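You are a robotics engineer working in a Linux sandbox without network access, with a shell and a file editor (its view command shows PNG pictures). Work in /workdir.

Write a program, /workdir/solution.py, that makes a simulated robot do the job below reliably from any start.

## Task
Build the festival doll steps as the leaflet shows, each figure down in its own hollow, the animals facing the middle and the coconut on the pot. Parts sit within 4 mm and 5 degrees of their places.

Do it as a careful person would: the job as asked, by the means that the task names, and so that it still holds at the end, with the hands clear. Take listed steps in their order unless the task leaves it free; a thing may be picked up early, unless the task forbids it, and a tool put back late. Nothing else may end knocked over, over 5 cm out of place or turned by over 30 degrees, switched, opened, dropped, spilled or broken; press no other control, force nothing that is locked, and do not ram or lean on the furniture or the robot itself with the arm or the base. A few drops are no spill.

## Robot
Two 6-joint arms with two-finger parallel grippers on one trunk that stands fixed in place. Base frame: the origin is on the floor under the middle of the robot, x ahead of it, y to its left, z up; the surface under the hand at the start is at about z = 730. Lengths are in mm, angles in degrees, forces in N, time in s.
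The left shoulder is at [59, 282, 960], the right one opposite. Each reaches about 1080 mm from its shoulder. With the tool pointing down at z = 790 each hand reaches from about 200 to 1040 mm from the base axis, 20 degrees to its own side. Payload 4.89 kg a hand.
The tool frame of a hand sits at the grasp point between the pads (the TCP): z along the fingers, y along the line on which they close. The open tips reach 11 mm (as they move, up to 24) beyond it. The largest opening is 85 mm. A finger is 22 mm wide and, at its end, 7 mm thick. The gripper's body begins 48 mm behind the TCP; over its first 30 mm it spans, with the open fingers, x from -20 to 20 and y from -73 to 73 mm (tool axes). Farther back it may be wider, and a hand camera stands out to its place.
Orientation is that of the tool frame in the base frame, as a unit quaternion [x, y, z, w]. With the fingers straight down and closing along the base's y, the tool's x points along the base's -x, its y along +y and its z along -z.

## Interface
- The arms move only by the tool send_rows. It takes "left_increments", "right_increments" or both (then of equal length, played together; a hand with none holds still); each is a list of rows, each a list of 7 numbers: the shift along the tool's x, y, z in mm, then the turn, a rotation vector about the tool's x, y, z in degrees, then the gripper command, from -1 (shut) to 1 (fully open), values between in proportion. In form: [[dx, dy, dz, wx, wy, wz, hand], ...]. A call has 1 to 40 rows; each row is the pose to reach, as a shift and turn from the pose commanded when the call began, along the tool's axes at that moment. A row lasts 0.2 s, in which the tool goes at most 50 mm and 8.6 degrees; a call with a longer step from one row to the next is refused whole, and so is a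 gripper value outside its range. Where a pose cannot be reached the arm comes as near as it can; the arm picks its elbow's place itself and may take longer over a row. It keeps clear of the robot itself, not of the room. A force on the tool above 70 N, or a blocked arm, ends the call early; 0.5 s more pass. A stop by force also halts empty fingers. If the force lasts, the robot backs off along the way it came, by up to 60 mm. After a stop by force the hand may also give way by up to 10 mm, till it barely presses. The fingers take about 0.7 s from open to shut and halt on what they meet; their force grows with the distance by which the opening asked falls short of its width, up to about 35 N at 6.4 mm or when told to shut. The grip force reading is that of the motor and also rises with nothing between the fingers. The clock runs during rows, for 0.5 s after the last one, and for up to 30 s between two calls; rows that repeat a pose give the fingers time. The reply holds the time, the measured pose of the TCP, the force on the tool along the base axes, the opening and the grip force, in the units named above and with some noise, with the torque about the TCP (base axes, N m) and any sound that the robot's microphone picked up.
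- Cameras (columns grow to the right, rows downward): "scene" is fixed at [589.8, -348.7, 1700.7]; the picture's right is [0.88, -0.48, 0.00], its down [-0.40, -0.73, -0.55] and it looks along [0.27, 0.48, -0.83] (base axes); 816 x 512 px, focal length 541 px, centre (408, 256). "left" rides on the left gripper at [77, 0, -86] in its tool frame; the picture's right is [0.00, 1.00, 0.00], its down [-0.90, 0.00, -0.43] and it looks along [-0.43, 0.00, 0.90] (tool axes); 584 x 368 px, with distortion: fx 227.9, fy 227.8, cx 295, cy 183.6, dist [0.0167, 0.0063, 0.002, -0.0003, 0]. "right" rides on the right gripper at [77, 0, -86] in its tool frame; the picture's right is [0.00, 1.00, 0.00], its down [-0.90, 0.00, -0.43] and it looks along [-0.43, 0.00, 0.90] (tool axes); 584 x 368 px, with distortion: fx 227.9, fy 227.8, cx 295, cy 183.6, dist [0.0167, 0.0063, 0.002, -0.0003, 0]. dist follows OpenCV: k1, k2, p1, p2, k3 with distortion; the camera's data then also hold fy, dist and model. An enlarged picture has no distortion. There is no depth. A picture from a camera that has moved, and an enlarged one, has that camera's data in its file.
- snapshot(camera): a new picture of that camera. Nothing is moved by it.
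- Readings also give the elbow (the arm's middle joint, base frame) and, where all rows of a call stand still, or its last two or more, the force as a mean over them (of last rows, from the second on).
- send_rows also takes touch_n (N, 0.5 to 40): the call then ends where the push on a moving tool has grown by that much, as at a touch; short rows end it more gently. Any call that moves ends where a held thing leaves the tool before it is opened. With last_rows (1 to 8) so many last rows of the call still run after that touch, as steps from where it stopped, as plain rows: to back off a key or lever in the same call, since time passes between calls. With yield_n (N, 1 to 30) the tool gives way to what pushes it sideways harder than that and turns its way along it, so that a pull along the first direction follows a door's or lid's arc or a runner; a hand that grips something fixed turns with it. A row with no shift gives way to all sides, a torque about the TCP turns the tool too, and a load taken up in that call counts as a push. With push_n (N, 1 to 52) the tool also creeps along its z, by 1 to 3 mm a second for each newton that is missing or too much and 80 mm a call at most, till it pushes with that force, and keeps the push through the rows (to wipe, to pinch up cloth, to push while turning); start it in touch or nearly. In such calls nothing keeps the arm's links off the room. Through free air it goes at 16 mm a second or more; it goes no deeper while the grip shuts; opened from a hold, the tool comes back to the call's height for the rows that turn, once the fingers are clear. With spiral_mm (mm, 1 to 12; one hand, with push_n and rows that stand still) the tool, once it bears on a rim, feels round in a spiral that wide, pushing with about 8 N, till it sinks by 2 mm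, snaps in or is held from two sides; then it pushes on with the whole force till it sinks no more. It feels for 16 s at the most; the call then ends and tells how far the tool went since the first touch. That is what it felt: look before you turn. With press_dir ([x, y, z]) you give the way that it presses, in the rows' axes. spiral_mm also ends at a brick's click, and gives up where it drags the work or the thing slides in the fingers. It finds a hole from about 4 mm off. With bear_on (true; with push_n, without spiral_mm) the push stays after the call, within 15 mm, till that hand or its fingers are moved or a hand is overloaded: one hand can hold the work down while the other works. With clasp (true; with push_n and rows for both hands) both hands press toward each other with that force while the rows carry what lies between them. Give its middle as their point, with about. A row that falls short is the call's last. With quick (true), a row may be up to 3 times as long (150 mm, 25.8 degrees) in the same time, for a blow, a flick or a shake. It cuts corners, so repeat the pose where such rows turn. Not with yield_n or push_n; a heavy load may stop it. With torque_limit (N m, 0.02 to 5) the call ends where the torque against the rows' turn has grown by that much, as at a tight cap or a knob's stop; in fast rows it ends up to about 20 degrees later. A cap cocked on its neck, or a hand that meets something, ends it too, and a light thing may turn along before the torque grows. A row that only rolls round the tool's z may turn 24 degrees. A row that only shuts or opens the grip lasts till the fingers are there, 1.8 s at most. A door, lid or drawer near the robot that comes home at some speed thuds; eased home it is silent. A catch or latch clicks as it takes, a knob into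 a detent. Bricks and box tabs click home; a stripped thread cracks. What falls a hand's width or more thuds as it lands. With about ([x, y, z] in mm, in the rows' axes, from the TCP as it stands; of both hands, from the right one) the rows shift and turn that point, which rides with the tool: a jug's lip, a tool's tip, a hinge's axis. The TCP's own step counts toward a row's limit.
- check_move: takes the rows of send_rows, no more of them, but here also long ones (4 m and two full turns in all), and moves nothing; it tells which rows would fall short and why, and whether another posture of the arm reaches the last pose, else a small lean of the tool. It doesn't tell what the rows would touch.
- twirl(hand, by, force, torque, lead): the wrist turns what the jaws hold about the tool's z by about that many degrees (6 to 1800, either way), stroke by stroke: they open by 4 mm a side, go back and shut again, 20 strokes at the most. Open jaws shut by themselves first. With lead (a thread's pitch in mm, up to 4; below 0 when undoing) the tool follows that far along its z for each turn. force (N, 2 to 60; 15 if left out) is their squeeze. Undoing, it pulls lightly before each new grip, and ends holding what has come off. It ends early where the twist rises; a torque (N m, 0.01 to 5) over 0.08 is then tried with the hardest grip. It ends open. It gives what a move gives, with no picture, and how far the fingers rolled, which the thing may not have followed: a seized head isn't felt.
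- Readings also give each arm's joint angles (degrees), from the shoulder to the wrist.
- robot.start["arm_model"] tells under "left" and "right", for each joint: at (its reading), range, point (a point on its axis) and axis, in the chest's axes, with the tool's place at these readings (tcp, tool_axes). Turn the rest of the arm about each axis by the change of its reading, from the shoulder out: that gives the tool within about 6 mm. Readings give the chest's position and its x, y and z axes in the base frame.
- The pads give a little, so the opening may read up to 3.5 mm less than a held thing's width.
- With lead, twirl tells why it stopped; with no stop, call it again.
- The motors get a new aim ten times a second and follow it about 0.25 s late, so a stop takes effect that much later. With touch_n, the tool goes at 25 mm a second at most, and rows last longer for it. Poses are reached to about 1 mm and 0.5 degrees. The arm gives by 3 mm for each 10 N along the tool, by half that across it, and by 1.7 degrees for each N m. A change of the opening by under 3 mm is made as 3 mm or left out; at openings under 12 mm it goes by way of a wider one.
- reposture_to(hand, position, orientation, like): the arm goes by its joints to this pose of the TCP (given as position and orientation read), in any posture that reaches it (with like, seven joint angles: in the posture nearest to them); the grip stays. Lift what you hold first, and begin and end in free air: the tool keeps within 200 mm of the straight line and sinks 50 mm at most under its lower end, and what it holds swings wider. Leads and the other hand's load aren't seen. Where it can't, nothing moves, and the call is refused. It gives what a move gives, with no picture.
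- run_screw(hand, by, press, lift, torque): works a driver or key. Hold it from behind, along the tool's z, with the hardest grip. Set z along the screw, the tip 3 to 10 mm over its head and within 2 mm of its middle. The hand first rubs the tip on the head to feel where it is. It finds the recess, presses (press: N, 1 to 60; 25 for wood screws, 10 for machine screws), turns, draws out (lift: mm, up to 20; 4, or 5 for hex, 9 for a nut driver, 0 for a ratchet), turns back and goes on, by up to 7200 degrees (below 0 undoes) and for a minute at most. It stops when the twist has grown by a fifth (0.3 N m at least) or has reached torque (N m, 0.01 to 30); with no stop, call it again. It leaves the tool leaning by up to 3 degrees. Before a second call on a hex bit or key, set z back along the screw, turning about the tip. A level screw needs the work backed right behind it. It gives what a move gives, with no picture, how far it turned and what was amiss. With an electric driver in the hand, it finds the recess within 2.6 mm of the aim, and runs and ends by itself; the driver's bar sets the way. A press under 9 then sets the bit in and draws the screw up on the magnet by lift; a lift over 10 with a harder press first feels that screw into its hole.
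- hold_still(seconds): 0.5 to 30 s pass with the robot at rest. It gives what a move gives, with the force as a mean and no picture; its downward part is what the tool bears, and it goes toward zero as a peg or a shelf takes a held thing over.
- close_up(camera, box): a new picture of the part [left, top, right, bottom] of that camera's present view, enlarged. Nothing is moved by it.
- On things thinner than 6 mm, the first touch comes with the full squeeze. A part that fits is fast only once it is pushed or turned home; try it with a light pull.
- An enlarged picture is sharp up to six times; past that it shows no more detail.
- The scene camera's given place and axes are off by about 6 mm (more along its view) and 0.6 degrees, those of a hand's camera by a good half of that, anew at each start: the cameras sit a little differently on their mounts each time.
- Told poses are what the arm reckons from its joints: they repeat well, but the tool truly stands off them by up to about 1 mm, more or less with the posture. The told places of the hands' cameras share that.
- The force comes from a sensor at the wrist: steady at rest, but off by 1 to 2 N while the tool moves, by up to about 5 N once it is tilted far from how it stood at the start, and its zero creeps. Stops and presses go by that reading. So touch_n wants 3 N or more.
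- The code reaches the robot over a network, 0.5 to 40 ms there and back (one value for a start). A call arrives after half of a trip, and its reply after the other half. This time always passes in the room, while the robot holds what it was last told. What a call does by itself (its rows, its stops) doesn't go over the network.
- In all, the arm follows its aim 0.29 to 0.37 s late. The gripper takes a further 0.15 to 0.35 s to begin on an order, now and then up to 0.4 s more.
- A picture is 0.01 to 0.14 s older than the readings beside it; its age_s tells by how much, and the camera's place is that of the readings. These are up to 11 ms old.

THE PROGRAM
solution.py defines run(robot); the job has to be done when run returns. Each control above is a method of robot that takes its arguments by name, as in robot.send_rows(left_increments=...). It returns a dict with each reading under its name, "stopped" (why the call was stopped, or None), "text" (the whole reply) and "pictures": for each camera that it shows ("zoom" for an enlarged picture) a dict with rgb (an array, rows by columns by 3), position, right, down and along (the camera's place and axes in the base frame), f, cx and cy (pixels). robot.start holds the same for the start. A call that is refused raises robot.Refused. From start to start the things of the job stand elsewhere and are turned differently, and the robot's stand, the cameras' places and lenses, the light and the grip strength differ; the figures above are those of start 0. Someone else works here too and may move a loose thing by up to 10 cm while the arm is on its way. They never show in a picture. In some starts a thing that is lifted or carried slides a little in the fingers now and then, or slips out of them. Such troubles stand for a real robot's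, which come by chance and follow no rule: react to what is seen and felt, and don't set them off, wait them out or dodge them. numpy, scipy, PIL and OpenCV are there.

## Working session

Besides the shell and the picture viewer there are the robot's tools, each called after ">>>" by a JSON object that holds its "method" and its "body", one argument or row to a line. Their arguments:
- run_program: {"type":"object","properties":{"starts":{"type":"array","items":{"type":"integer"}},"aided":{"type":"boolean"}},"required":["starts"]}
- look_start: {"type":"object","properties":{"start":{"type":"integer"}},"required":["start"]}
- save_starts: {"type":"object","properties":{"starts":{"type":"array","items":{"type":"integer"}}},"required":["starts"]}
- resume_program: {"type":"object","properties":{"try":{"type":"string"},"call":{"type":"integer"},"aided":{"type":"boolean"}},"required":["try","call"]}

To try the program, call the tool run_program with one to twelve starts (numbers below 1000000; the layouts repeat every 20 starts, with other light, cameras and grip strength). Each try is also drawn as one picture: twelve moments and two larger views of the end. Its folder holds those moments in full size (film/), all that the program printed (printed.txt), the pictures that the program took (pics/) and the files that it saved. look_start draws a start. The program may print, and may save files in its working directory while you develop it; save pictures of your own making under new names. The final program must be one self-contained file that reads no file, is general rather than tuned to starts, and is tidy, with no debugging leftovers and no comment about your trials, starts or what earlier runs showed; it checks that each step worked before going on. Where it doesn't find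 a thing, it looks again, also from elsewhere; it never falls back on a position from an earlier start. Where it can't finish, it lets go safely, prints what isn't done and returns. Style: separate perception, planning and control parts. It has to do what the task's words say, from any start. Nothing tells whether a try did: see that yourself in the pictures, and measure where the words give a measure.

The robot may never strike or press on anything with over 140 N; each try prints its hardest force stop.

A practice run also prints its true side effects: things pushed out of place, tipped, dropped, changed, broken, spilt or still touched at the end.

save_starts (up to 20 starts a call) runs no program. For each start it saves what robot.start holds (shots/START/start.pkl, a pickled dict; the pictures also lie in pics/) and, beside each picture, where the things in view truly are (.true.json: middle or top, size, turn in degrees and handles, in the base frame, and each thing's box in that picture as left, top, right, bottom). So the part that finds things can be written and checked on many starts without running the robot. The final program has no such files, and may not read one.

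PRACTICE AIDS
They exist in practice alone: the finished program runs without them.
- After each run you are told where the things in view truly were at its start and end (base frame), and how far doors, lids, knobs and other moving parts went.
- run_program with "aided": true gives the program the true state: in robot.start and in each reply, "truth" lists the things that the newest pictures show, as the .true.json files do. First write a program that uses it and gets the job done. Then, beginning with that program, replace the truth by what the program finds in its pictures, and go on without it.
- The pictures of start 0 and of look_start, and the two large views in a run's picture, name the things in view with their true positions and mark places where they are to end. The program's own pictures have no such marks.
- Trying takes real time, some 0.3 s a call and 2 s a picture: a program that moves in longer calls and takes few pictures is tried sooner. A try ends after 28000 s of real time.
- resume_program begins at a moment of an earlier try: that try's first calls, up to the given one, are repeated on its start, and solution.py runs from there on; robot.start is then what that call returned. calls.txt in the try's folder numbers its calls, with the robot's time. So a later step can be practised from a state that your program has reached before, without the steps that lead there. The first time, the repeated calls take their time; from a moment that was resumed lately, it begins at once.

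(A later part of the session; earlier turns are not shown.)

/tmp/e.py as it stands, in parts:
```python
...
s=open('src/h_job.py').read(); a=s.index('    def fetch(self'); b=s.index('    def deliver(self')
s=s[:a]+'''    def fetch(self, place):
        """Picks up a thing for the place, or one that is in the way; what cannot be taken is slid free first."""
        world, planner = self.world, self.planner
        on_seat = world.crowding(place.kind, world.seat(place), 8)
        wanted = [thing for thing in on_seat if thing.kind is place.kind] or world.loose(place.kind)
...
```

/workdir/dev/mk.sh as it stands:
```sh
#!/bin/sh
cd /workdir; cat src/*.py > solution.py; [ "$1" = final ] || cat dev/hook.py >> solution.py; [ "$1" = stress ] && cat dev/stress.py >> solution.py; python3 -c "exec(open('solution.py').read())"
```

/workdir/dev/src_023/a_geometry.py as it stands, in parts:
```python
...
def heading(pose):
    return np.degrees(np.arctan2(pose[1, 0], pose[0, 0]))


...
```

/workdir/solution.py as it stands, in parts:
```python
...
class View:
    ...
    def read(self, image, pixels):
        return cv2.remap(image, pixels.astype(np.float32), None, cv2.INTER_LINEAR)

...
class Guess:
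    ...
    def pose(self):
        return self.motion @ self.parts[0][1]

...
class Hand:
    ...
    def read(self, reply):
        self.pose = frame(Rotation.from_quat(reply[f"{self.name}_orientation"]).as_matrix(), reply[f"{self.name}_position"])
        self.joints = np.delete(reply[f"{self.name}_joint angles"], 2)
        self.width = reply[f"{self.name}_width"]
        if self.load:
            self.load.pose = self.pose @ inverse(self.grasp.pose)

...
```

```bash
cd /workdir && grep -n -A4 "def heading" src/a_geometry.py; grep -ln "heading" dev/*.py; sed -n 60,250p src/a_geometry.py
```

```text
84:def heading(pose):
85-    return np.degrees(np.arctan2(pose[1, 0], pose[0, 0]))
86-
87-
88-def lean(pose):
dev/hook.py
dev/t14.py
dev/t16.py
dev/t19.py
dev/t22.py
dev/t23.py
dev/t28.py
dev/t4.py
dev/t46.py
dev/t53.py
dev/t56.py
dev/t58.py
dev/xlib.py


def untwist(pose):
    return np.r_[pose[:3, 3], Rotation.from_matrix(pose[:3, :3]).as_rotvec(degrees=True)]


def inverse(pose):
    return frame(pose[:3, :3].T, -pose[:3, :3].T @ pose[:3, 3])


def carry(pose, points):
    return np.asarray(points, float) @ pose[:3, :3].T + pose[:3, 3]


def apart(a, b):
    """The distance and the angle between two poses."""
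    cosine = (np.sum(a[:3, :3] * b[:3, :3]) - 1) / 2
    return np.linalg.norm(a[:3, 3] - b[:3, 3]), np.degrees(np.arccos(np.clip(cosine, -1, 1)))


def between(a, b, share):
    return a @ twist(share * untwist(inverse(a) @ b))


def heading(pose):
    return np.degrees(np.arctan2(pose[1, 0], pose[0, 0]))


def lean(pose):
    return np.degrees(np.arccos(np.clip(pose[2, 2], -1, 1)))


def wrap(degrees):
    return (degrees + 180.0) % 360.0 - 180.0


def box(x0, x1, y0, y1, z0, z1):
    return np.array(list(itertools.product((x0, x1), (y0, y1), (z0, z1))), float)


def prism(outline, width, middle=0.0):
    """An outline in x and z, drawn out along y."""
    return np.array([(x, middle + s * width / 2, z) for x, z in outline for s in (-1, 1)], float)


def circle(x, y, radius, corners=24):
    a = np.arange(corners) * 2 * np.pi / corners
    return np.c_[x + radius * np.cos(a), y + radius * np.sin(a)]


def lathe(profile, corners=24):
    """A profile of (radius, height) turned about z."""
    return np.vstack([np.c_[circle(0, 0, r, corners), np.full(corners, z)] for r, z in profile])


def level(outline, z):
    return np.c_[np.asarray(outline, float), np.full(len(outline), z)]


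def rectangle(x, y, dx, dy):
    return [(x - dx / 2, y - dy / 2), (x + dx / 2, y - dy / 2), (x + dx / 2, y + dy / 2), (x - dx / 2, y + dy / 2)]


def along(a, b, spacing):
    count = max(1, int(round(np.linalg.norm(b - a) / spacing)))
    return a + (b - a) * ((np.arange(count) + 0.5) / count)[:, None]


def grid(middle, first, second, step):
    """Points about the middle, out to the two given vectors either way."""
    a, b = (np.linspace(-1, 1, 2 * int(round(np.linalg.norm(v) / step)) + 1) for v in (first, second))
    return (middle + a[:, None, None] * first + b[:, None] * second).reshape(-1, 3)


def spiral(count):
    """Directions spread evenly over the sphere."""
    z, angle = (2 * np.arange(count) + 1) / count - 1, np.arange(count) * np.pi * (3 - np.sqrt(5))
    return np.c_[np.sqrt(1 - z * z) * np.cos(angle), np.sqrt(1 - z * z) * np.sin(angle), z]


class Solids:
    """A union of convex solids, each given by its corner points."""

    def __init__(self, pieces):
        self.hulls = [ConvexHull(points) for points in pieces]
        planes = [h.equations[np.unique(h.equations.round(3) + 0.0, axis=0, return_index=True)[1]] for h in self.hulls]
        self.first = np.cumsum([0] + [len(p) for p in planes[:-1]])
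        self.planes = np.vstack(planes).astype(np.float32)
        self.corners = np.vstack([h.points[h.vertices] for h in self.hulls])
        self.low, self.high = self.corners.min(0), self.corners.max(0)
        self.middle = (self.low + self.high) / 2
        self.extent = (self.high - self.low) / 2
        self.radius = np.linalg.norm(self.corners - self.middle, axis=1).max()
        self.balance = np.average([h.points[h.vertices].mean(0) for h in self.hulls], axis=0, weights=[h.volume for h in self.hulls])

    def heights(self, points):
        return np.asarray(points, np.float32) @ self.planes[:, :3].T + self.planes[:, 3]

    def gaps(self, points):
        """How far each point lies outside each solid (never overstated; below 0 inside)."""
        return np.maximum.reduceat(self.heights(points), self.first, axis=1)

    def gap(self, points):
        return self.gaps(points).min(1)

    def hides(self, points, eye, skin=0.2):
        """Whether the line from each point to the eye passes through a solid."""
        hidden = np.zeros(len(points), bool)
        near = off_line(self.middle, eye, points) < self.radius - min(skin, 0)
        if near.any():
            start = self.heights(points[near]) + np.float32(skin)
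            slope = self.heights(eye[None]) + np.float32(skin) - start
            cut = -start / np.where(np.abs(slope) < 1e-6, np.float32(1e-6), slope)
            enter = np.maximum.reduceat(np.where(slope <= -1e-6, cut, 0), self.first, axis=1)
            leave = np.minimum.reduceat(np.where(slope > -1e-6, cut, 1), self.first, axis=1)
            hidden[near] = (np.maximum(enter, 0) < np.minimum(leave, 1)).any(1)
        return hidden

    def edges(self):
        """Each edge as (index of its solid, one end, other end, normals of its two faces)."""
        for index, hull in enumerate(self.hulls):
            normals = hull.equations[:, :3]
            for face, others in enumerate(hull.neighbors):
                for k, other in enumerate(others):
                    if other > face and normals[face] @ normals[other] < 0.9999:
                        a, b = hull.points[np.delete(hull.simplices[face], k)]
                        yield index, a, b, normals[face], normals[other]

    def surface(self, spacing):
        """Evenly spread points on the outside, with their normals and the index of their solid."""
        rng = np.random.default_rng(0)
        found = []
        for index, hull in enumerate(self.hulls):
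            triangles = hull.points[hull.simplices]
            area = np.linalg.norm(np.cross(triangles[:, 1] - triangles[:, 0], triangles[:, 2] - triangles[:, 0]), axis=1) / 2
            count = int(np.ceil(area.sum() / spacing ** 2))
            pick = np.searchsorted(np.cumsum(area), (np.arange(count) + 0.5) * area.sum() / count)
            points = np.einsum("nk,nkd->nd", rng.dirichlet((1, 1, 1), count), triangles[pick])
            found.append(np.c_[points, hull.equations[pick, :3], np.full(count, index)])
        found = np.vstack(found)
        found = found[self.gap(found[:, :3] + 0.1 * found[:, 3:6]) > 0]
        return found[:, :3], found[:, 3:6], found[:, 6].astype(int)


class Shape(Solids):
    """Coloured solids, with points on the edges and faces by which a camera knows them."""

    def __init__(self, pieces, lines=(), paint=None, spacing=1.5, tolerance=0.25):
        super().__init__([points for _, points in pieces])
        self.spacing, self.tolerance = spacing, tolerance
        self.is_thin = self.extent.min() < 5
        colours = np.array([colour for colour, _ in pieces])
        self._sample_edges(colours, lines, spacing)
        self.face_points, self.face_normals, owner = self.surface(1.5 * spacing)
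        self.face_colours = colours[owner].astype("U12")
        if paint:
            self.face_colours = paint(self.face_points, self.face_normals, self.face_colours)

    def _sample_edges(self, colours, lines, spacing):
        rows = [np.c_[p, np.tile(np.r_[unit(b - a), n1, n2, index], (len(p), 1))]
                for index, a, b, n1, n2 in self.edges() for p in [along(a, b, spacing)]]
        rows = np.vstack(rows)
        points, n1, n2, owner = rows[:, :3], rows[:, 6:9], rows[:, 9:12], rows[:, 12].astype(int)
        alike = colours[owner][:, None] == colours[None, :]
        alike[np.arange(len(rows)), owner] = False
        sharp = dot(n1, n2) < np.cos(np.radians(38))
        keep = self.gap(points) > -0.05
        for a, b in ((n1, n2), (n2, n1)):
            onward = unit(b - a * dot(a, b)[:, None])
            below, above = (((self.gaps(points + 0.3 * onward + s * a) < 0) & alike).any(1) for s in (-0.03, 0.03))
            keep &= ~(below & ~above)
        rows = np.c_[rows[:, :12], sharp][keep]
        for line in lines:
            for a, b in zip(line[:-1], line[1:]):
                p = along(a, b, spacing)
                rows = np.vstack([rows, np.c_[p, np.tile(np.r_[unit(b - a), np.zeros(6), 1], (len(p), 1))]])
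        self.edge_points, self.edge_tangents = rows[:, :3], rows[:, 3:6]
        self.edge_normals, self.edge_sharp = rows[:, 6:12].reshape(-1, 2, 3), rows[:, 12] > 0

    def seen_edges(self, eye):
        """Indices of the edge points that show from the eye (in the shape's frame), and which are outline."""
        facing = np.einsum("nkd,nd->nk", self.edge_normals, eye - self.edge_points) > 0
        outline = facing[:, 0] != facing[:, 1]
        index = np.flatnonzero(outline | (self.edge_sharp & (facing.any(1) | ~self.edge_normals.any((1, 2)))))
        index = index[~self.hides(self.edge_points[index], eye)]
        return index, outline[index]


def loop(points):
    return np.vstack([points, points[:1]])
```

```bash
cd /workdir && cat src/f_planning.py
```

```text
# =============================================================================
# Planning
# =============================================================================

RELEASE_GAP = 5.0
LIFT = 22.0
TRAVEL_ROOM = 18.0
ROOMY, NARROW = 0.08, 0.035
SWEEP = np.array([1.3, 1.3, 0.9, 0.45, 0.35, 0.2])  # cm that the hand sweeps for a degree of each joint
FOLDED = np.array([-20, -5, 112, 105, 90, 0])
DETOUR, ROUGH = 25.0, 40.0
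HAND_OVERS = np.array([shift(*point) @ turn(Z, yaw) @ turn(X, tilt) @ turn(Y, pitch)
                       for point in ((760, -60, 900), (720, 0, 950), (760, 0, 1010), (700, 100, 1040))
                       for yaw in range(0, 360, 30) for tilt in range(0, 360, 45) for pitch in (0, 45, -45, 90, -90)])


@dataclass(eq=False)
class Grasp:
    """The tool's pose in the frame of a thing, the width there, how far back the fingers are clear of it,
    how much wider they may open, a mark that like grasps share, and how often the thing held so would not go into its place."""
    pose: np.ndarray
    width: float
    back: float
    cost: float
    play: float
    style: tuple = ()
    setbacks: int = 0


@functools.cache
def grasps_of(kind):
    found = []
    for pinch in kind.pinches:
        fingers = gripper_points(round(pinch.width + 3))
        for tilt, roll, depth, yaw in itertools.product(pinch.tilts, (0, 180), pinch.depths, pinch.turns):
            pose = shift(*pinch.point) @ pinch.lie @ aimed(yaw, tilt, roll) @ shift(0, 0, depth - fingertip(pinch.width))
            if tilt == 0 and roll or not pinch.in_recess and kind.shape.gap(carry(pose, fingers)).min() < 0:
                continue
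            local = carry(inverse(pose), kind.shape.edge_points)
            back = np.clip(fingertip(pinch.width) - local[np.abs(local[:, 0]) < 16, 2].min() + 14, 36, 70)
            cost = pinch.cost + (tilt / pinch.tilting) ** 2 + roll / 360 + pinch.depths.index(depth)
            found.append(Grasp(pose, pinch.width, back, cost, pinch.play, (kind, pinch.point, tilt, depth)))
    return found


def rough_grasps(thing):
    """Grasps from above on a thing that lies awkwardly: wherever two spots of it face each other between the pads."""
    shape, rng, found = thing.kind.shape, np.random.default_rng(0), []
    points = np.vstack([shape.face_points, shape.edge_points])
    for point in carry(thing.pose, rng.choice(shape.face_points, 4000)):
        tips = inverse(thing.pose) @ shift(*point + rng.normal(0, 3, 3)) @ turn(Z, rng.uniform(0, 360)) @ turn(X, rng.normal(0, 12)) \
            @ aimed(0, rng.normal(0, 25), 0)
        local = carry(inverse(tips), points)
        local = local[(np.abs(local[:, 0]) < 11) & (local[:, 2] < 0)]
        if len(local) and 12 < (width := np.ptp(local[:, 1])) < 72 and local[:, 2].min() > -45:
            low, high = local[:, 1].min(), local[:, 1].max()
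            spots = np.array([local[np.abs(local[:, 1] - side) < 0.8].mean(0) for side in (low, high)])
            skew = np.linalg.norm(np.ptp(spots, axis=0)[::2]) / width
            lever = np.linalg.norm((carry(inverse(tips), shape.balance) - spots.mean(0))[:2]) / shape.radius
            if skew < 0.3 and (np.abs(spots[:, 0]) < 8.5).all() and (np.abs(spots[:, 2] + 17) < 14.5).all():
                found.append(Grasp(tips @ shift(0, (low + high) / 2, -fingertip(width)), width, 50, ROUGH + 20 * skew + 10 * lever, 16))
    return [grasp for grasp in found if shape.gap(carry(grasp.pose, gripper_points(round(grasp.width + 3)))).min() > 0]


def presses(thing):
    """Ways to set the shut fingers on top of a thing, near its balance."""
    shape = thing.kind.shape
    tops = carry(thing.pose, shape.face_points[shape.face_normals @ thing.pose[2, :3] > 0.6])
    top = tops[np.argmin(np.linalg.norm(tops - carry(thing.pose, shape.balance), axis=1) - tops[:, 2])]
    return [Grasp(inverse(thing.pose) @ shift(*top + 11 * np.sin(np.radians(tilt)) * Z) @ aimed(azimuth, tilt, roll) @ shift(0, 0, -fingertip(0)),
                  0, 30, tilt / 20, 0) for azimuth in range(0, 360, 30) for tilt in (0, 15, 30, 45) for roll in (0, 180)]


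def aimed(azimuth, tilt, roll):
    """The tool pointing down, tilted toward the azimuth and rolled."""
    return turn(Z, azimuth) @ turn(Y, -tilt) @ TOOL_DOWN @ turn(Z, roll)


def looking_at(target, distance, azimuth, tilt, roll):
    """The tool's pose at which its camera has the target just clear of the fingers."""
    return shift(*target) @ aimed(azimuth, tilt, roll) @ shift(*-carry(CAMERA_ON_TOOL, distance * unit((0, -0.1, 1))))


def hover_shift(kind, base_pose):
    """From a thing's seat to where it waits for a look."""
    return (kind.entry + 12) * Z + (11 * base_pose[:3, 1] if kind is SIDE else -9 * base_pose[:3, 0])


class Room:
    """Obstacles, and how near an arm comes to them."""

    def __init__(self, parts):
        self.parts = parts
        corners = [carry(pose, solids.corners) for solids, pose in parts]
        self.bounds = [(c.min(0), c.max(0)) for c in corners]

    def gaps(self, points, limit):
        gaps = np.full(len(points), limit, np.float32)
        low, high = points.min(0) - limit, points.max(0) + limit
        x, y, z = np.ascontiguousarray(points.T)
        for (solids, pose), (a, b) in zip(self.parts, self.bounds):
            if (a < high).all() and (b > low).all():
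                near = np.flatnonzero((z < b[2] + limit) & (y > a[1] - limit) & (y < b[1] + limit) & (x > a[0] - limit) & (x < b[0] + limit))
                for some in np.split(near, np.arange(20000, len(near), 20000)) if len(near) else ():
                    gaps[some] = np.minimum(gaps[some], solids.gap(carry(inverse(pose), points[some])))
        return gaps

    def clearance(self, arm, joints, points, limit):
        """For each row of joint angles, the least gap to the links and to the given points of the tool frame."""
        tools = arm.tool(joints).astype(np.float32)
        swept = np.asarray(points, np.float32) @ tools[:, :3, :3].transpose(0, 2, 1) + tools[:, None, :3, 3]
        centres, radii = arm.balls(joints)
        links = self.gaps(centres.reshape(-1, 3), limit + radii.max()).reshape(len(tools), -1) - radii
        return np.minimum(self.gaps(swept.reshape(-1, 3), limit).reshape(len(tools), -1).min(1), links.min(1))

    def blocks_sight(self, eyes, target):
        blocked = np.zeros(len(eyes), bool)
        for solids, pose in self.parts:
            blocked |= solids.hides(carry(inverse(pose), eyes), carry(inverse(pose), target))
        return blocked


def cheaper(*options):
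    return min(options, key=lambda option: option[0])


def join_ways(outs, backs, is_free):
    """Grows ways from both ends, mostly toward a folded arm, till two of them can be joined."""
    rng = np.random.default_rng(0)
    for order in (1, -1) * 500:
        ways, others = (outs, backs)[::order]
        way = ways[rng.integers(len(ways))]
        via = way[-1] + (FOLDED - way[-1]) * np.maximum(rng.uniform(-1, 1, 6), 0) * rng.integers(2) + rng.normal(0, 3, 6)
        if (via > Arm.LOWEST).all() and (via < Arm.HIGHEST).all() and is_free(way[-1], via):
            ways.append(way + [via])
            other = min(others, key=lambda other: np.abs(other[-1] - via) @ SWEEP)
            if is_free(via, other[-1]):
                return (ways[-1] + other[::-1])[::order]
    return None


def body_of(hand, joints=None):
    """An arm with its hand, as obstacles."""
    joints = hand.joints if joints is None else joints
    return [(hand.arm.solids(joints), np.eye(4)), (gripper(round(max(hand.width, hand.opening))), hand.arm.tool(joints)[0])]


def load_points(kind, grasp):
    return carry(inverse(grasp.pose), np.vstack([kind.shape.edge_points[::4], kind.shape.face_points[::6]]))


class Planner:
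    """Chooses hands, grasps, places to look from and ways through the room."""

    def __init__(self, hands, world):
        self.hands, self.world = hands, world
        self.failures = collections.Counter()

    def other(self, hand):
        return next(other for other in self.hands.values() if other is not hand)

    def swept_points(self, hand):
        widths = {round(hand.width)} | (set() if hand.load else {round(hand.opening)})
        points = [gripper_points(width)[::2] for width in widths]
        return np.vstack(points + ([load_points(hand.load.kind, hand.grasp)] if hand.load else []))

    def route(self, hand, target, widening):
        """Joint angles of the corners of a free way to a pose, or None.
        The gap asked for grows by `widening` for each mm away from the ends."""
        arm, points = hand.arm, self.swept_points(hand)
        room = Room(self.world.obstacles([hand.load]) + body_of(self.other(hand)))
        (start, goal), reachable = arm.solve([hand.pose, target])
        room_at = room.clearance(arm, [start, goal], points, TRAVEL_ROOM)
        if not reachable[1] or room_at[1] < -1:
            return None

        def is_free(a, b):
            joints = np.linspace(a, b, int(np.abs(b - a) @ SWEEP) + 2)
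            tools = arm.tool(joints)
            needed = np.full(len(joints), TRAVEL_ROOM - 0.5)
            for end, gap in zip((hand.pose, target), room_at):
                needed = np.minimum(needed, min(gap - 0.1 / widening, 6) + widening * np.linalg.norm(tools[:, :3, 3] - end[:3, 3], axis=1))
            return all((room.clearance(arm, joints[k::4], points, TRAVEL_ROOM) >= needed[k::4]).all() for k in range(min(4, len(joints))))

        def exits(joints, pose):
            raised = joints + np.outer((3, 6, 10, 15), (0, -1, 0, -1, 0, 0))
            straight, fine = arm.solve([way for d in (40, 90) for way in (shift(0, 0, d) @ pose, pose @ shift(0, 0, -d))])
            ways = [[joints, via] for via in [*raised, *straight[fine]] if is_free(joints, via)]
            higher = [way + [via] for way in ways for via in way[-1] + np.outer((8, 16), (0, -1, 0.4, -0.6, 0, 0)) if is_free(way[-1], via)]
            return [[joints]] + ways + higher

        def effort(way):
            return np.max(np.abs(np.diff(way, axis=0)) * (3, 3, 2, 1, 1, 1), axis=1).sum() + 10 * len(way)

        if is_free(start, goal):
            return [start, goal]
        outs, backs = exits(start, hand.pose), exits(goal, target)
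        for out, back in sorted(itertools.product(outs, backs), key=lambda pair: effort(pair[0] + pair[1][::-1])):
            if is_free(out[-1], back[-1]):
                return out + back[::-1]
        return join_ways(outs, backs, is_free) if widening < ROOMY else None

    def any_route(self, hand, target):
        return self.route(hand, target, ROOMY) or self.route(hand, target, NARROW)

    def viewpoint(self, hand, target, wishes):
        """The first of the wished (distance, azimuth, tilt, roll) from which the hand can look at the target."""
        room = Room(self.world.obstacles([hand.load]) + (body_of(self.other(hand)) if self.other(hand).load else []))
        for wish in wishes:
            pose = looking_at(target, *wish)
            joints, reachable = hand.arm.solve(pose)
            if reachable[0] and joints[0, 2] > 18 and room.clearance(hand.arm, joints, gripper_points(85), 20)[0] > 15:
                return pose
        return None

    def is_clear(self, hand, pose, thing, width):
        """Whether the hand can take this pose at this opening and meet nothing but the thing."""
        joints, reachable = hand.arm.solve(pose)
        return reachable[0] and Room(self.world.obstacles([thing])).clearance(hand.arm, joints, gripper_points(round(width)), 2)[0] > -1

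    def station_costs(self, arm, kind, poses, grasps, rise, room):
        """The cost of taking or leaving a thing at each of the poses (rows) by each of the grasps (columns)."""
        tools = (np.array(poses)[:, None] @ np.array([grasp.pose for grasp in grasps])).reshape(-1, 4, 4)
        widths, backs = np.tile([(round(grasp.width + RELEASE_GAP), grasp.back) for grasp in grasps], (len(poses), 1)).T
        _, first, copies = np.unique(np.c_[(tools.reshape(-1, 16) * 20 + 0.013).round(), widths], axis=0, return_index=True, return_inverse=True)
        tools, widths, backs = tools[first], widths[first], backs[first]
        stops = np.tile(tools, (4, 1, 1, 1))
        stops[1, :, :3, 3] += rise
        stops[2:, :, :3, 3] -= np.multiply.outer((0.4, 1.0), backs[:, None] * tools[:, :3, 2])
        joints, reachable = arm.solve(stops)
        strain = arm.strain(joints).reshape(4, -1).max(0)
        joints = joints.reshape(4, -1, 6)
        alive = reachable.reshape(4, -1).all(0) & (np.ptp(joints, axis=0).max(1) < 40)
        gaps = np.full(len(tools), 8.0)
        for (stop, stride), width in itertools.product([(joints[0], 12)] + [(stop, 1) for stop in joints], np.unique(widths)):
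            some = np.flatnonzero(alive & (widths == width))
            if len(some):
                gaps[some] = np.minimum(gaps[some], room.clearance(arm, stop[some], gripper_points(int(width))[::stride], 8))
                alive &= gaps > 1.2
        costs = np.where(alive, strain + ((8 - gaps) / 2.5) ** 2, np.inf)
        if np.ptp(np.array(poses)[:, :3, 3], axis=0).max() < 1:
            eyes = (stops[1] @ CAMERA_ON_TOOL)[alive, :3, 3]
            costs[alive] += 4 * room.blocks_sight(eyes, carry(poses[0], kind.shape.middle) + rise)
        return costs[copies.ravel()].reshape(len(poses), -1)

    def seat_costs(self, hand, place, grasps, without):
        rise = hover_shift(place.kind, self.world.base.pose)
        return self.station_costs(hand.arm, place.kind, self.world.seats(place), grasps, rise, Room(self.world.obstacles(without)))

    def own_costs(self, hand, thing, grasps):
        return np.array([grasp.cost + 10 * self.failures[hand, thing, grasp] + 3 * self.failures[grasp.style] for grasp in grasps])

    def take_costs(self, hand, thing, grasps):
        room = Room(self.world.obstacles([thing]))
        return self.station_costs(hand.arm, thing.kind, [thing.pose], grasps, LIFT * Z, room)[0] + self.own_costs(hand, thing, grasps)

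    def turning_costs(self, place, thing):
        """For each seat, a cost of turning the thing round to it."""
        return np.array([apart(seat, thing.pose)[1] / (200 if thing.kind.is_figure else 40) for seat in self.world.seats(place)])

    def picks(self, things, limit):
        """The ways to take one of the things, as (cost, hand, thing, grasp), the cheapest first."""
        options = []
        for thing in things:
            grasps = [grasp for grasp in grasps_of(thing.kind) if grasp.cost < limit] + (rough_grasps(thing) if limit == np.inf else [])
            options += [(cost, hand, thing, grasp) for hand in self.hands.values()
                        for grasp, cost in zip(grasps, self.take_costs(hand, thing, grasps)) if np.isfinite(cost)]
        return sorted(options, key=lambda option: option[0])

    def shortlist(self, things):
        """The best few ways to take one of the things and a sample of the rest, first without rough grasps and then with them."""
        for limit in (ROUGH, np.inf):
            options = [option for option in self.picks(things, limit) if limit == ROUGH or option[3].cost >= ROUGH]
            yield from options[:3] + options[3::len(options) // 12 + 1]

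    def choose_pick(self, place, things):
        """The hand, thing and grasp that lead to the place best: straight, by a hand-over or by setting it down."""
        best = np.inf, None
        for limit, enough in ((5, 10), (ROUGH, DETOUR)):
            options = self.picks(things, limit)
            for (hand, thing), group in itertools.groupby(sorted(options, key=lambda o: (o[1].name, id(o[2]))), lambda o: o[1:3]):
                costs, _, _, grasps = zip(*group)
                costs = (self.seat_costs(hand, place, grasps, [thing]).T + self.turning_costs(place, thing)).min(1) + costs
                best = cheaper(best, (costs.min() + 1.5 * (hand.name == "right"), (hand, thing, grasps[costs.argmin()])))
            if best[0] < enough:
                return best[1]
        onward = functools.cache(lambda thing: self.onward_costs(place, thing))
        for cost, hand, thing, grasp in self.shortlist(things):
            if cost + 10 < best[0]:
                best = cheaper(best, (cost + 10 + self.choose_regrasp(hand, thing, grasp, onward(thing))[0], (hand, thing, grasp)))
                if best[0] < cost + 10 + DETOUR:
                    break
        return best[1]

    def choose_clearing(self, things, wanted):
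        """The hand, thing and grasp by which one of the things can be set aside, away from the wanted ones, or None."""
        for thing in things:
            for _, hand, _, grasp in self.shortlist([thing]):
                if np.isfinite(self.choose_spot(hand, thing, grasp, shunned=wanted)[0]):
                    return hand, thing, grasp
        return None

    def choose_drag(self, thing):
        """The hand, the press and the shift by which a thing is slid to where it can be taken, or None."""
        room, kind, options = Room(self.world.obstacles([thing])), thing.kind, presses(thing)
        points, best = carry(thing.pose, kind.shape.face_points[::3]), (np.inf, None)
        for distance, azimuth in itertools.product((20, 35, 55, 80, 120, 160), range(0, 360, 45)):
            pull = distance * (self.world.base.pose @ turn(Z, azimuth))[:3, 0]
            moved = Thing(kind, shift(*pull) @ thing.pose)
            swept = np.vstack([points + share * pull + 3 * Z for share in np.linspace(0.2, 1, 5)])
            if distance / 3 > best[0] or moved.middle[0] < min(thing.middle[0], 700) or room.gaps(swept, 1).min() < -4.5:
                continue
            with self.world.without([thing]):
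                taking = min((option[0] for option in self.picks([moved], ROUGH)), default=np.inf)
            for hand in self.hands.values():
                costs = self.station_costs(hand.arm, kind, [thing.pose, moved.pose], options, LIFT * Z, room).sum(0)
                costs += self.own_costs(hand, thing, options) + taking + distance / 3
                best = cheaper(best, (costs.min(), (hand, options[costs.argmin()], pull)))
        return best[1]

    def choose_seat(self, hand, place):
        """The cost of the seat that the hand reaches best with the thing as it holds it, and that seat."""
        costs = self.seat_costs(hand, place, [hand.grasp], [hand.load])[:, 0]
        best = np.argmin(costs + self.turning_costs(place, hand.load))
        return costs[best], self.world.seats(place)[best]

    def onward_costs(self, place, thing):
        """For each hand and grasp, the cost of going on to the place; a figure may do so by yet another grasp."""
        grasps = grasps_of(place.kind)
        detours = np.array([DETOUR + 2 * grasp.cost if thing.kind.is_figure else np.inf for grasp in grasps])
        return {hand: np.minimum(self.seat_costs(hand, place, grasps, [thing]).min(0), detours + 5 * (hand.name == "right"))
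                + self.own_costs(hand, thing, grasps) for hand in self.hands.values()}

    def choose_regrasp(self, hand, thing, grasp, onward):
        """The cost of the best change of grasp, the thing's pose for it and, for a hand-over, the other hand's grasp."""
        best = np.inf, None, None
        if thing.kind.is_figure or thing.kind is TREAD:
            best = *self.choose_spot(hand, thing, grasp, onward), None
        if best[0] > DETOUR or lean(best[1]) > 1:
            best = cheaper(best, self.choose_hand_over(hand, thing, grasp, onward[self.other(hand)]))
        if not thing.kind.is_figure and best[0] == np.inf:
            costs = self.own_costs(self.other(hand), thing, grasps_of(thing.kind))
            best = self.choose_hand_over(hand, thing, grasp, costs + DETOUR, onward[hand])
        return best

    def choose_spot(self, hand, thing, grasp, onward=None, shunned=()):
        """The cost and the pose of the best free spot on a tray for setting the thing down and going on from there."""
        room, kind, grasps = Room(self.world.obstacles([thing])), thing.kind, grasps_of(thing.kind)
        trays = self.world.all(BOARD_TRAY, FIGURE_TRAY)
        crowd = Room(self.world.parts([thing] + trays) + self.world.fixtures[1:])
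        rests = [min((rest @ spin for spin in kind.spins), key=lambda pose: (pose @ grasp.pose)[2, 2]) for rest in kind.rests]
        rests = [rest for rest in rests if (rest @ grasp.pose)[2, 2] < -0.15]
        spots = [carry(tray.pose, grid(tray.kind.shape.high * Z, 120 * X, 105 * Y, 30)) for tray in trays]
        ranks = [np.abs(some[:, 1] - 200) / 30 + np.abs(some[:, 0] - 730) / 10 - crowd.gaps(some + 5 * Z, 80)
                 - 5 * Room([other.part for other in shunned]).gaps(some, 110) for some in spots]
        spots = [some[np.argsort(rank)[:20:4]] for some, rank in zip(spots, ranks)]
        best = np.inf, None
        for rank, (spot, rest) in enumerate(itertools.product(np.stack(spots, axis=1).reshape(-1, 3), rests)):
            poses = [shift(*spot) @ turn(Z, yaw) @ shift(*-carry(rest, kind.shape.middle) * (1, 1, 0)) @ rest for yaw in range(0, 360, 30)]
            poses = [pose for pose in poses if crowd.gaps(carry(pose, kind.shape.face_points[::4]), 20).min() > 12]
            if not poses:
                continue
            costs = self.station_costs(hand.arm, kind, poses, [grasp], LIFT * Z, room)[:, 0] / 2 + 12 * (lean(rest) > 1)
            if onward and np.isfinite(costs).any():
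                tools = rest @ np.array([grasp.pose for grasp in grasps])
                usable = (tools[:, 2, 2] < -0.5) & (np.abs(tools[:, 2, 1]) < 0.3)
                costs += np.min([(self.station_costs(taker.arm, kind, poses, [grasps[k] for k in good], LIFT * Z, room) / 2 + after[good]).min(1)
                                 for taker, after in onward.items() for good in [np.argsort(after + 999 * ~usable)[:16]]], axis=0)
            best = cheaper(best, (costs.min(), poses[costs.argmin()]))
            if best[0] < 8 + 4 * rank / len(rests):
                break
        return best

    def choose_hand_over(self, giver, thing, grasp, onward, returned=None):
        """The cost of the best hand-over, the thing's pose in the air for it, and the other hand's grasp.
        Where the giver's own onward costs are given, the thing has to be handed back."""
        taker, grasps = self.other(giver), grasps_of(thing.kind)
        room = Room(self.world.obstacles([thing]))
        held_by, least_gap = gripper(round(grasp.width + 2 * RELEASE_GAP)), 6 if thing.kind.is_figure else 15
        points = np.vstack([gripper_points(round(grasp.width)), load_points(thing.kind, grasp)])
        poses = HAND_OVERS @ shift(*-thing.kind.shape.middle)
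        giving, reachable = giver.arm.solve(poses @ grasp.pose)
        poses, giving = poses[reachable], giving[reachable]
        ease = giver.arm.strain(giving) + poses[:, 2, 3] / 100 - 2 * poses[:, 2, 2] + (poses @ grasp.pose)[:, 2, 2]
        for k in np.argsort(onward)[:400]:
            second = grasps[k]
            fingers = gripper_points(round(second.width + 2 * RELEASE_GAP))
            if onward[k] == np.inf or not len(poses):
                break
            if held_by.gap(carry(inverse(grasp.pose) @ second.pose, fingers)).min() < least_gap or \
                    returned is not None and self.choose_hand_over(taker, thing, second, returned)[0] == np.inf:
                continue
            taking, reachable = taker.arm.solve(poses @ second.pose)
            before, ready = taker.arm.solve(poses @ second.pose @ shift(0, 0, -second.back))
            costs = np.where(reachable & ready & (np.abs(taking - before).max(1) < 30), ease + taker.arm.strain(taking), np.inf)
            for j in [j for j in np.argsort(costs)[:10] if costs[j] < 20]:
                giving_room, taking_room = (Room(room.parts + body_of(*other)[:1]) for other in ((taker, taking[j]), (giver, giving[j])))
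                if giving_room.clearance(giver.arm, giving[j], points, 25)[0] > 20 and \
                        taking_room.clearance(taker.arm, [taking[j], before[j]], fingers, 30).min() > 25:
                    return onward[k], poses[j], second
        return np.inf, None, None

    def opening_for(self, hand, thing, grasp):
        """As wide an opening for taking the thing as its neighbours allow."""
        room = Room(self.world.obstacles([thing]))
        joints = hand.arm.solve(thing.pose @ grasp.pose)[0]
        gaps = {extra: room.clearance(hand.arm, joints, gripper_points(round(grasp.width + extra)), 8)[0] for extra in (16, 12, 8)}
        extra = max(gaps, key=lambda extra: min(gaps[extra] + 0.01 * extra, extra / 2))
        return min(grasp.width + min(extra, grasp.play), FULL_OPENING)

    def base_shift(self):
        """The pull on the base, often none, that lets the arch be fetched past the sides and put on them."""
        world, grasps = self.world, grasps_of(ARCH)
        base, arch = world.base, world.all(ARCH)[0]
        left, right, behind = (world.seat(place) for place in world.places[:3])
        options = []
        for distance in (0, 15, 25, 35, 44, 70, 95, 120, 145):
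            pull = shift(*-distance * base.pose[:3, 0])
            if distance and Room(world.parts(world.stand)).gaps(carry(pull @ base.pose, BASE.shape.edge_points), 10).min() < 4:
                break
            room = Room(world.obstacles([base, arch] + world.all(SIDE)) + [(SIDE.shape, pull @ left), (SIDE.shape, pull @ right)])
            cost = sum(min(99, *(self.station_costs(hand.arm, ARCH, [pose], grasps, rise, room).min() for hand in self.hands.values()))
                       for pose, rise in ((arch.pose, LIFT * Z), (pull @ behind, hover_shift(ARCH, base.pose))))
            options.append((cost + 2 * (distance > 0) + 15 * (distance > 50) + distance / 30, distance))
        return -min(options)[1] * base.pose[:3, 0]
```

```bash
cd /workdir && python3 - <<'E'
p='src/a_geometry.py'; s=open(p).read()
h='''def heading(pose):
    return np.degrees(np.arctan2(pose[1, 0], pose[0, 0]))


'''
assert h in s
open(p,'w').write(s.replace(h,''))
k=open('dev/hook.py').read()
open('dev/hook.py','w').write('\n\n'+h+k)
E
dev/mk.sh final && cp -r src dev/src_025 && cp solution.py dev/final_025.py && tail -12 solution.py
```

```text
                self.go(hand, PARKED[hand.name])


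def run(robot):
    builder = Builder(robot)
    for phase in (builder.build, builder.withdraw):
        try:
            phase()
        except (Trouble, robot.Refused) as trouble:
            print(f"Stopped: {trouble}")
    missing = [place.name for place in builder.world.places if not place.thing]
    print("Not done: " + ", ".join(missing) if missing else "The doll steps are built.")
```

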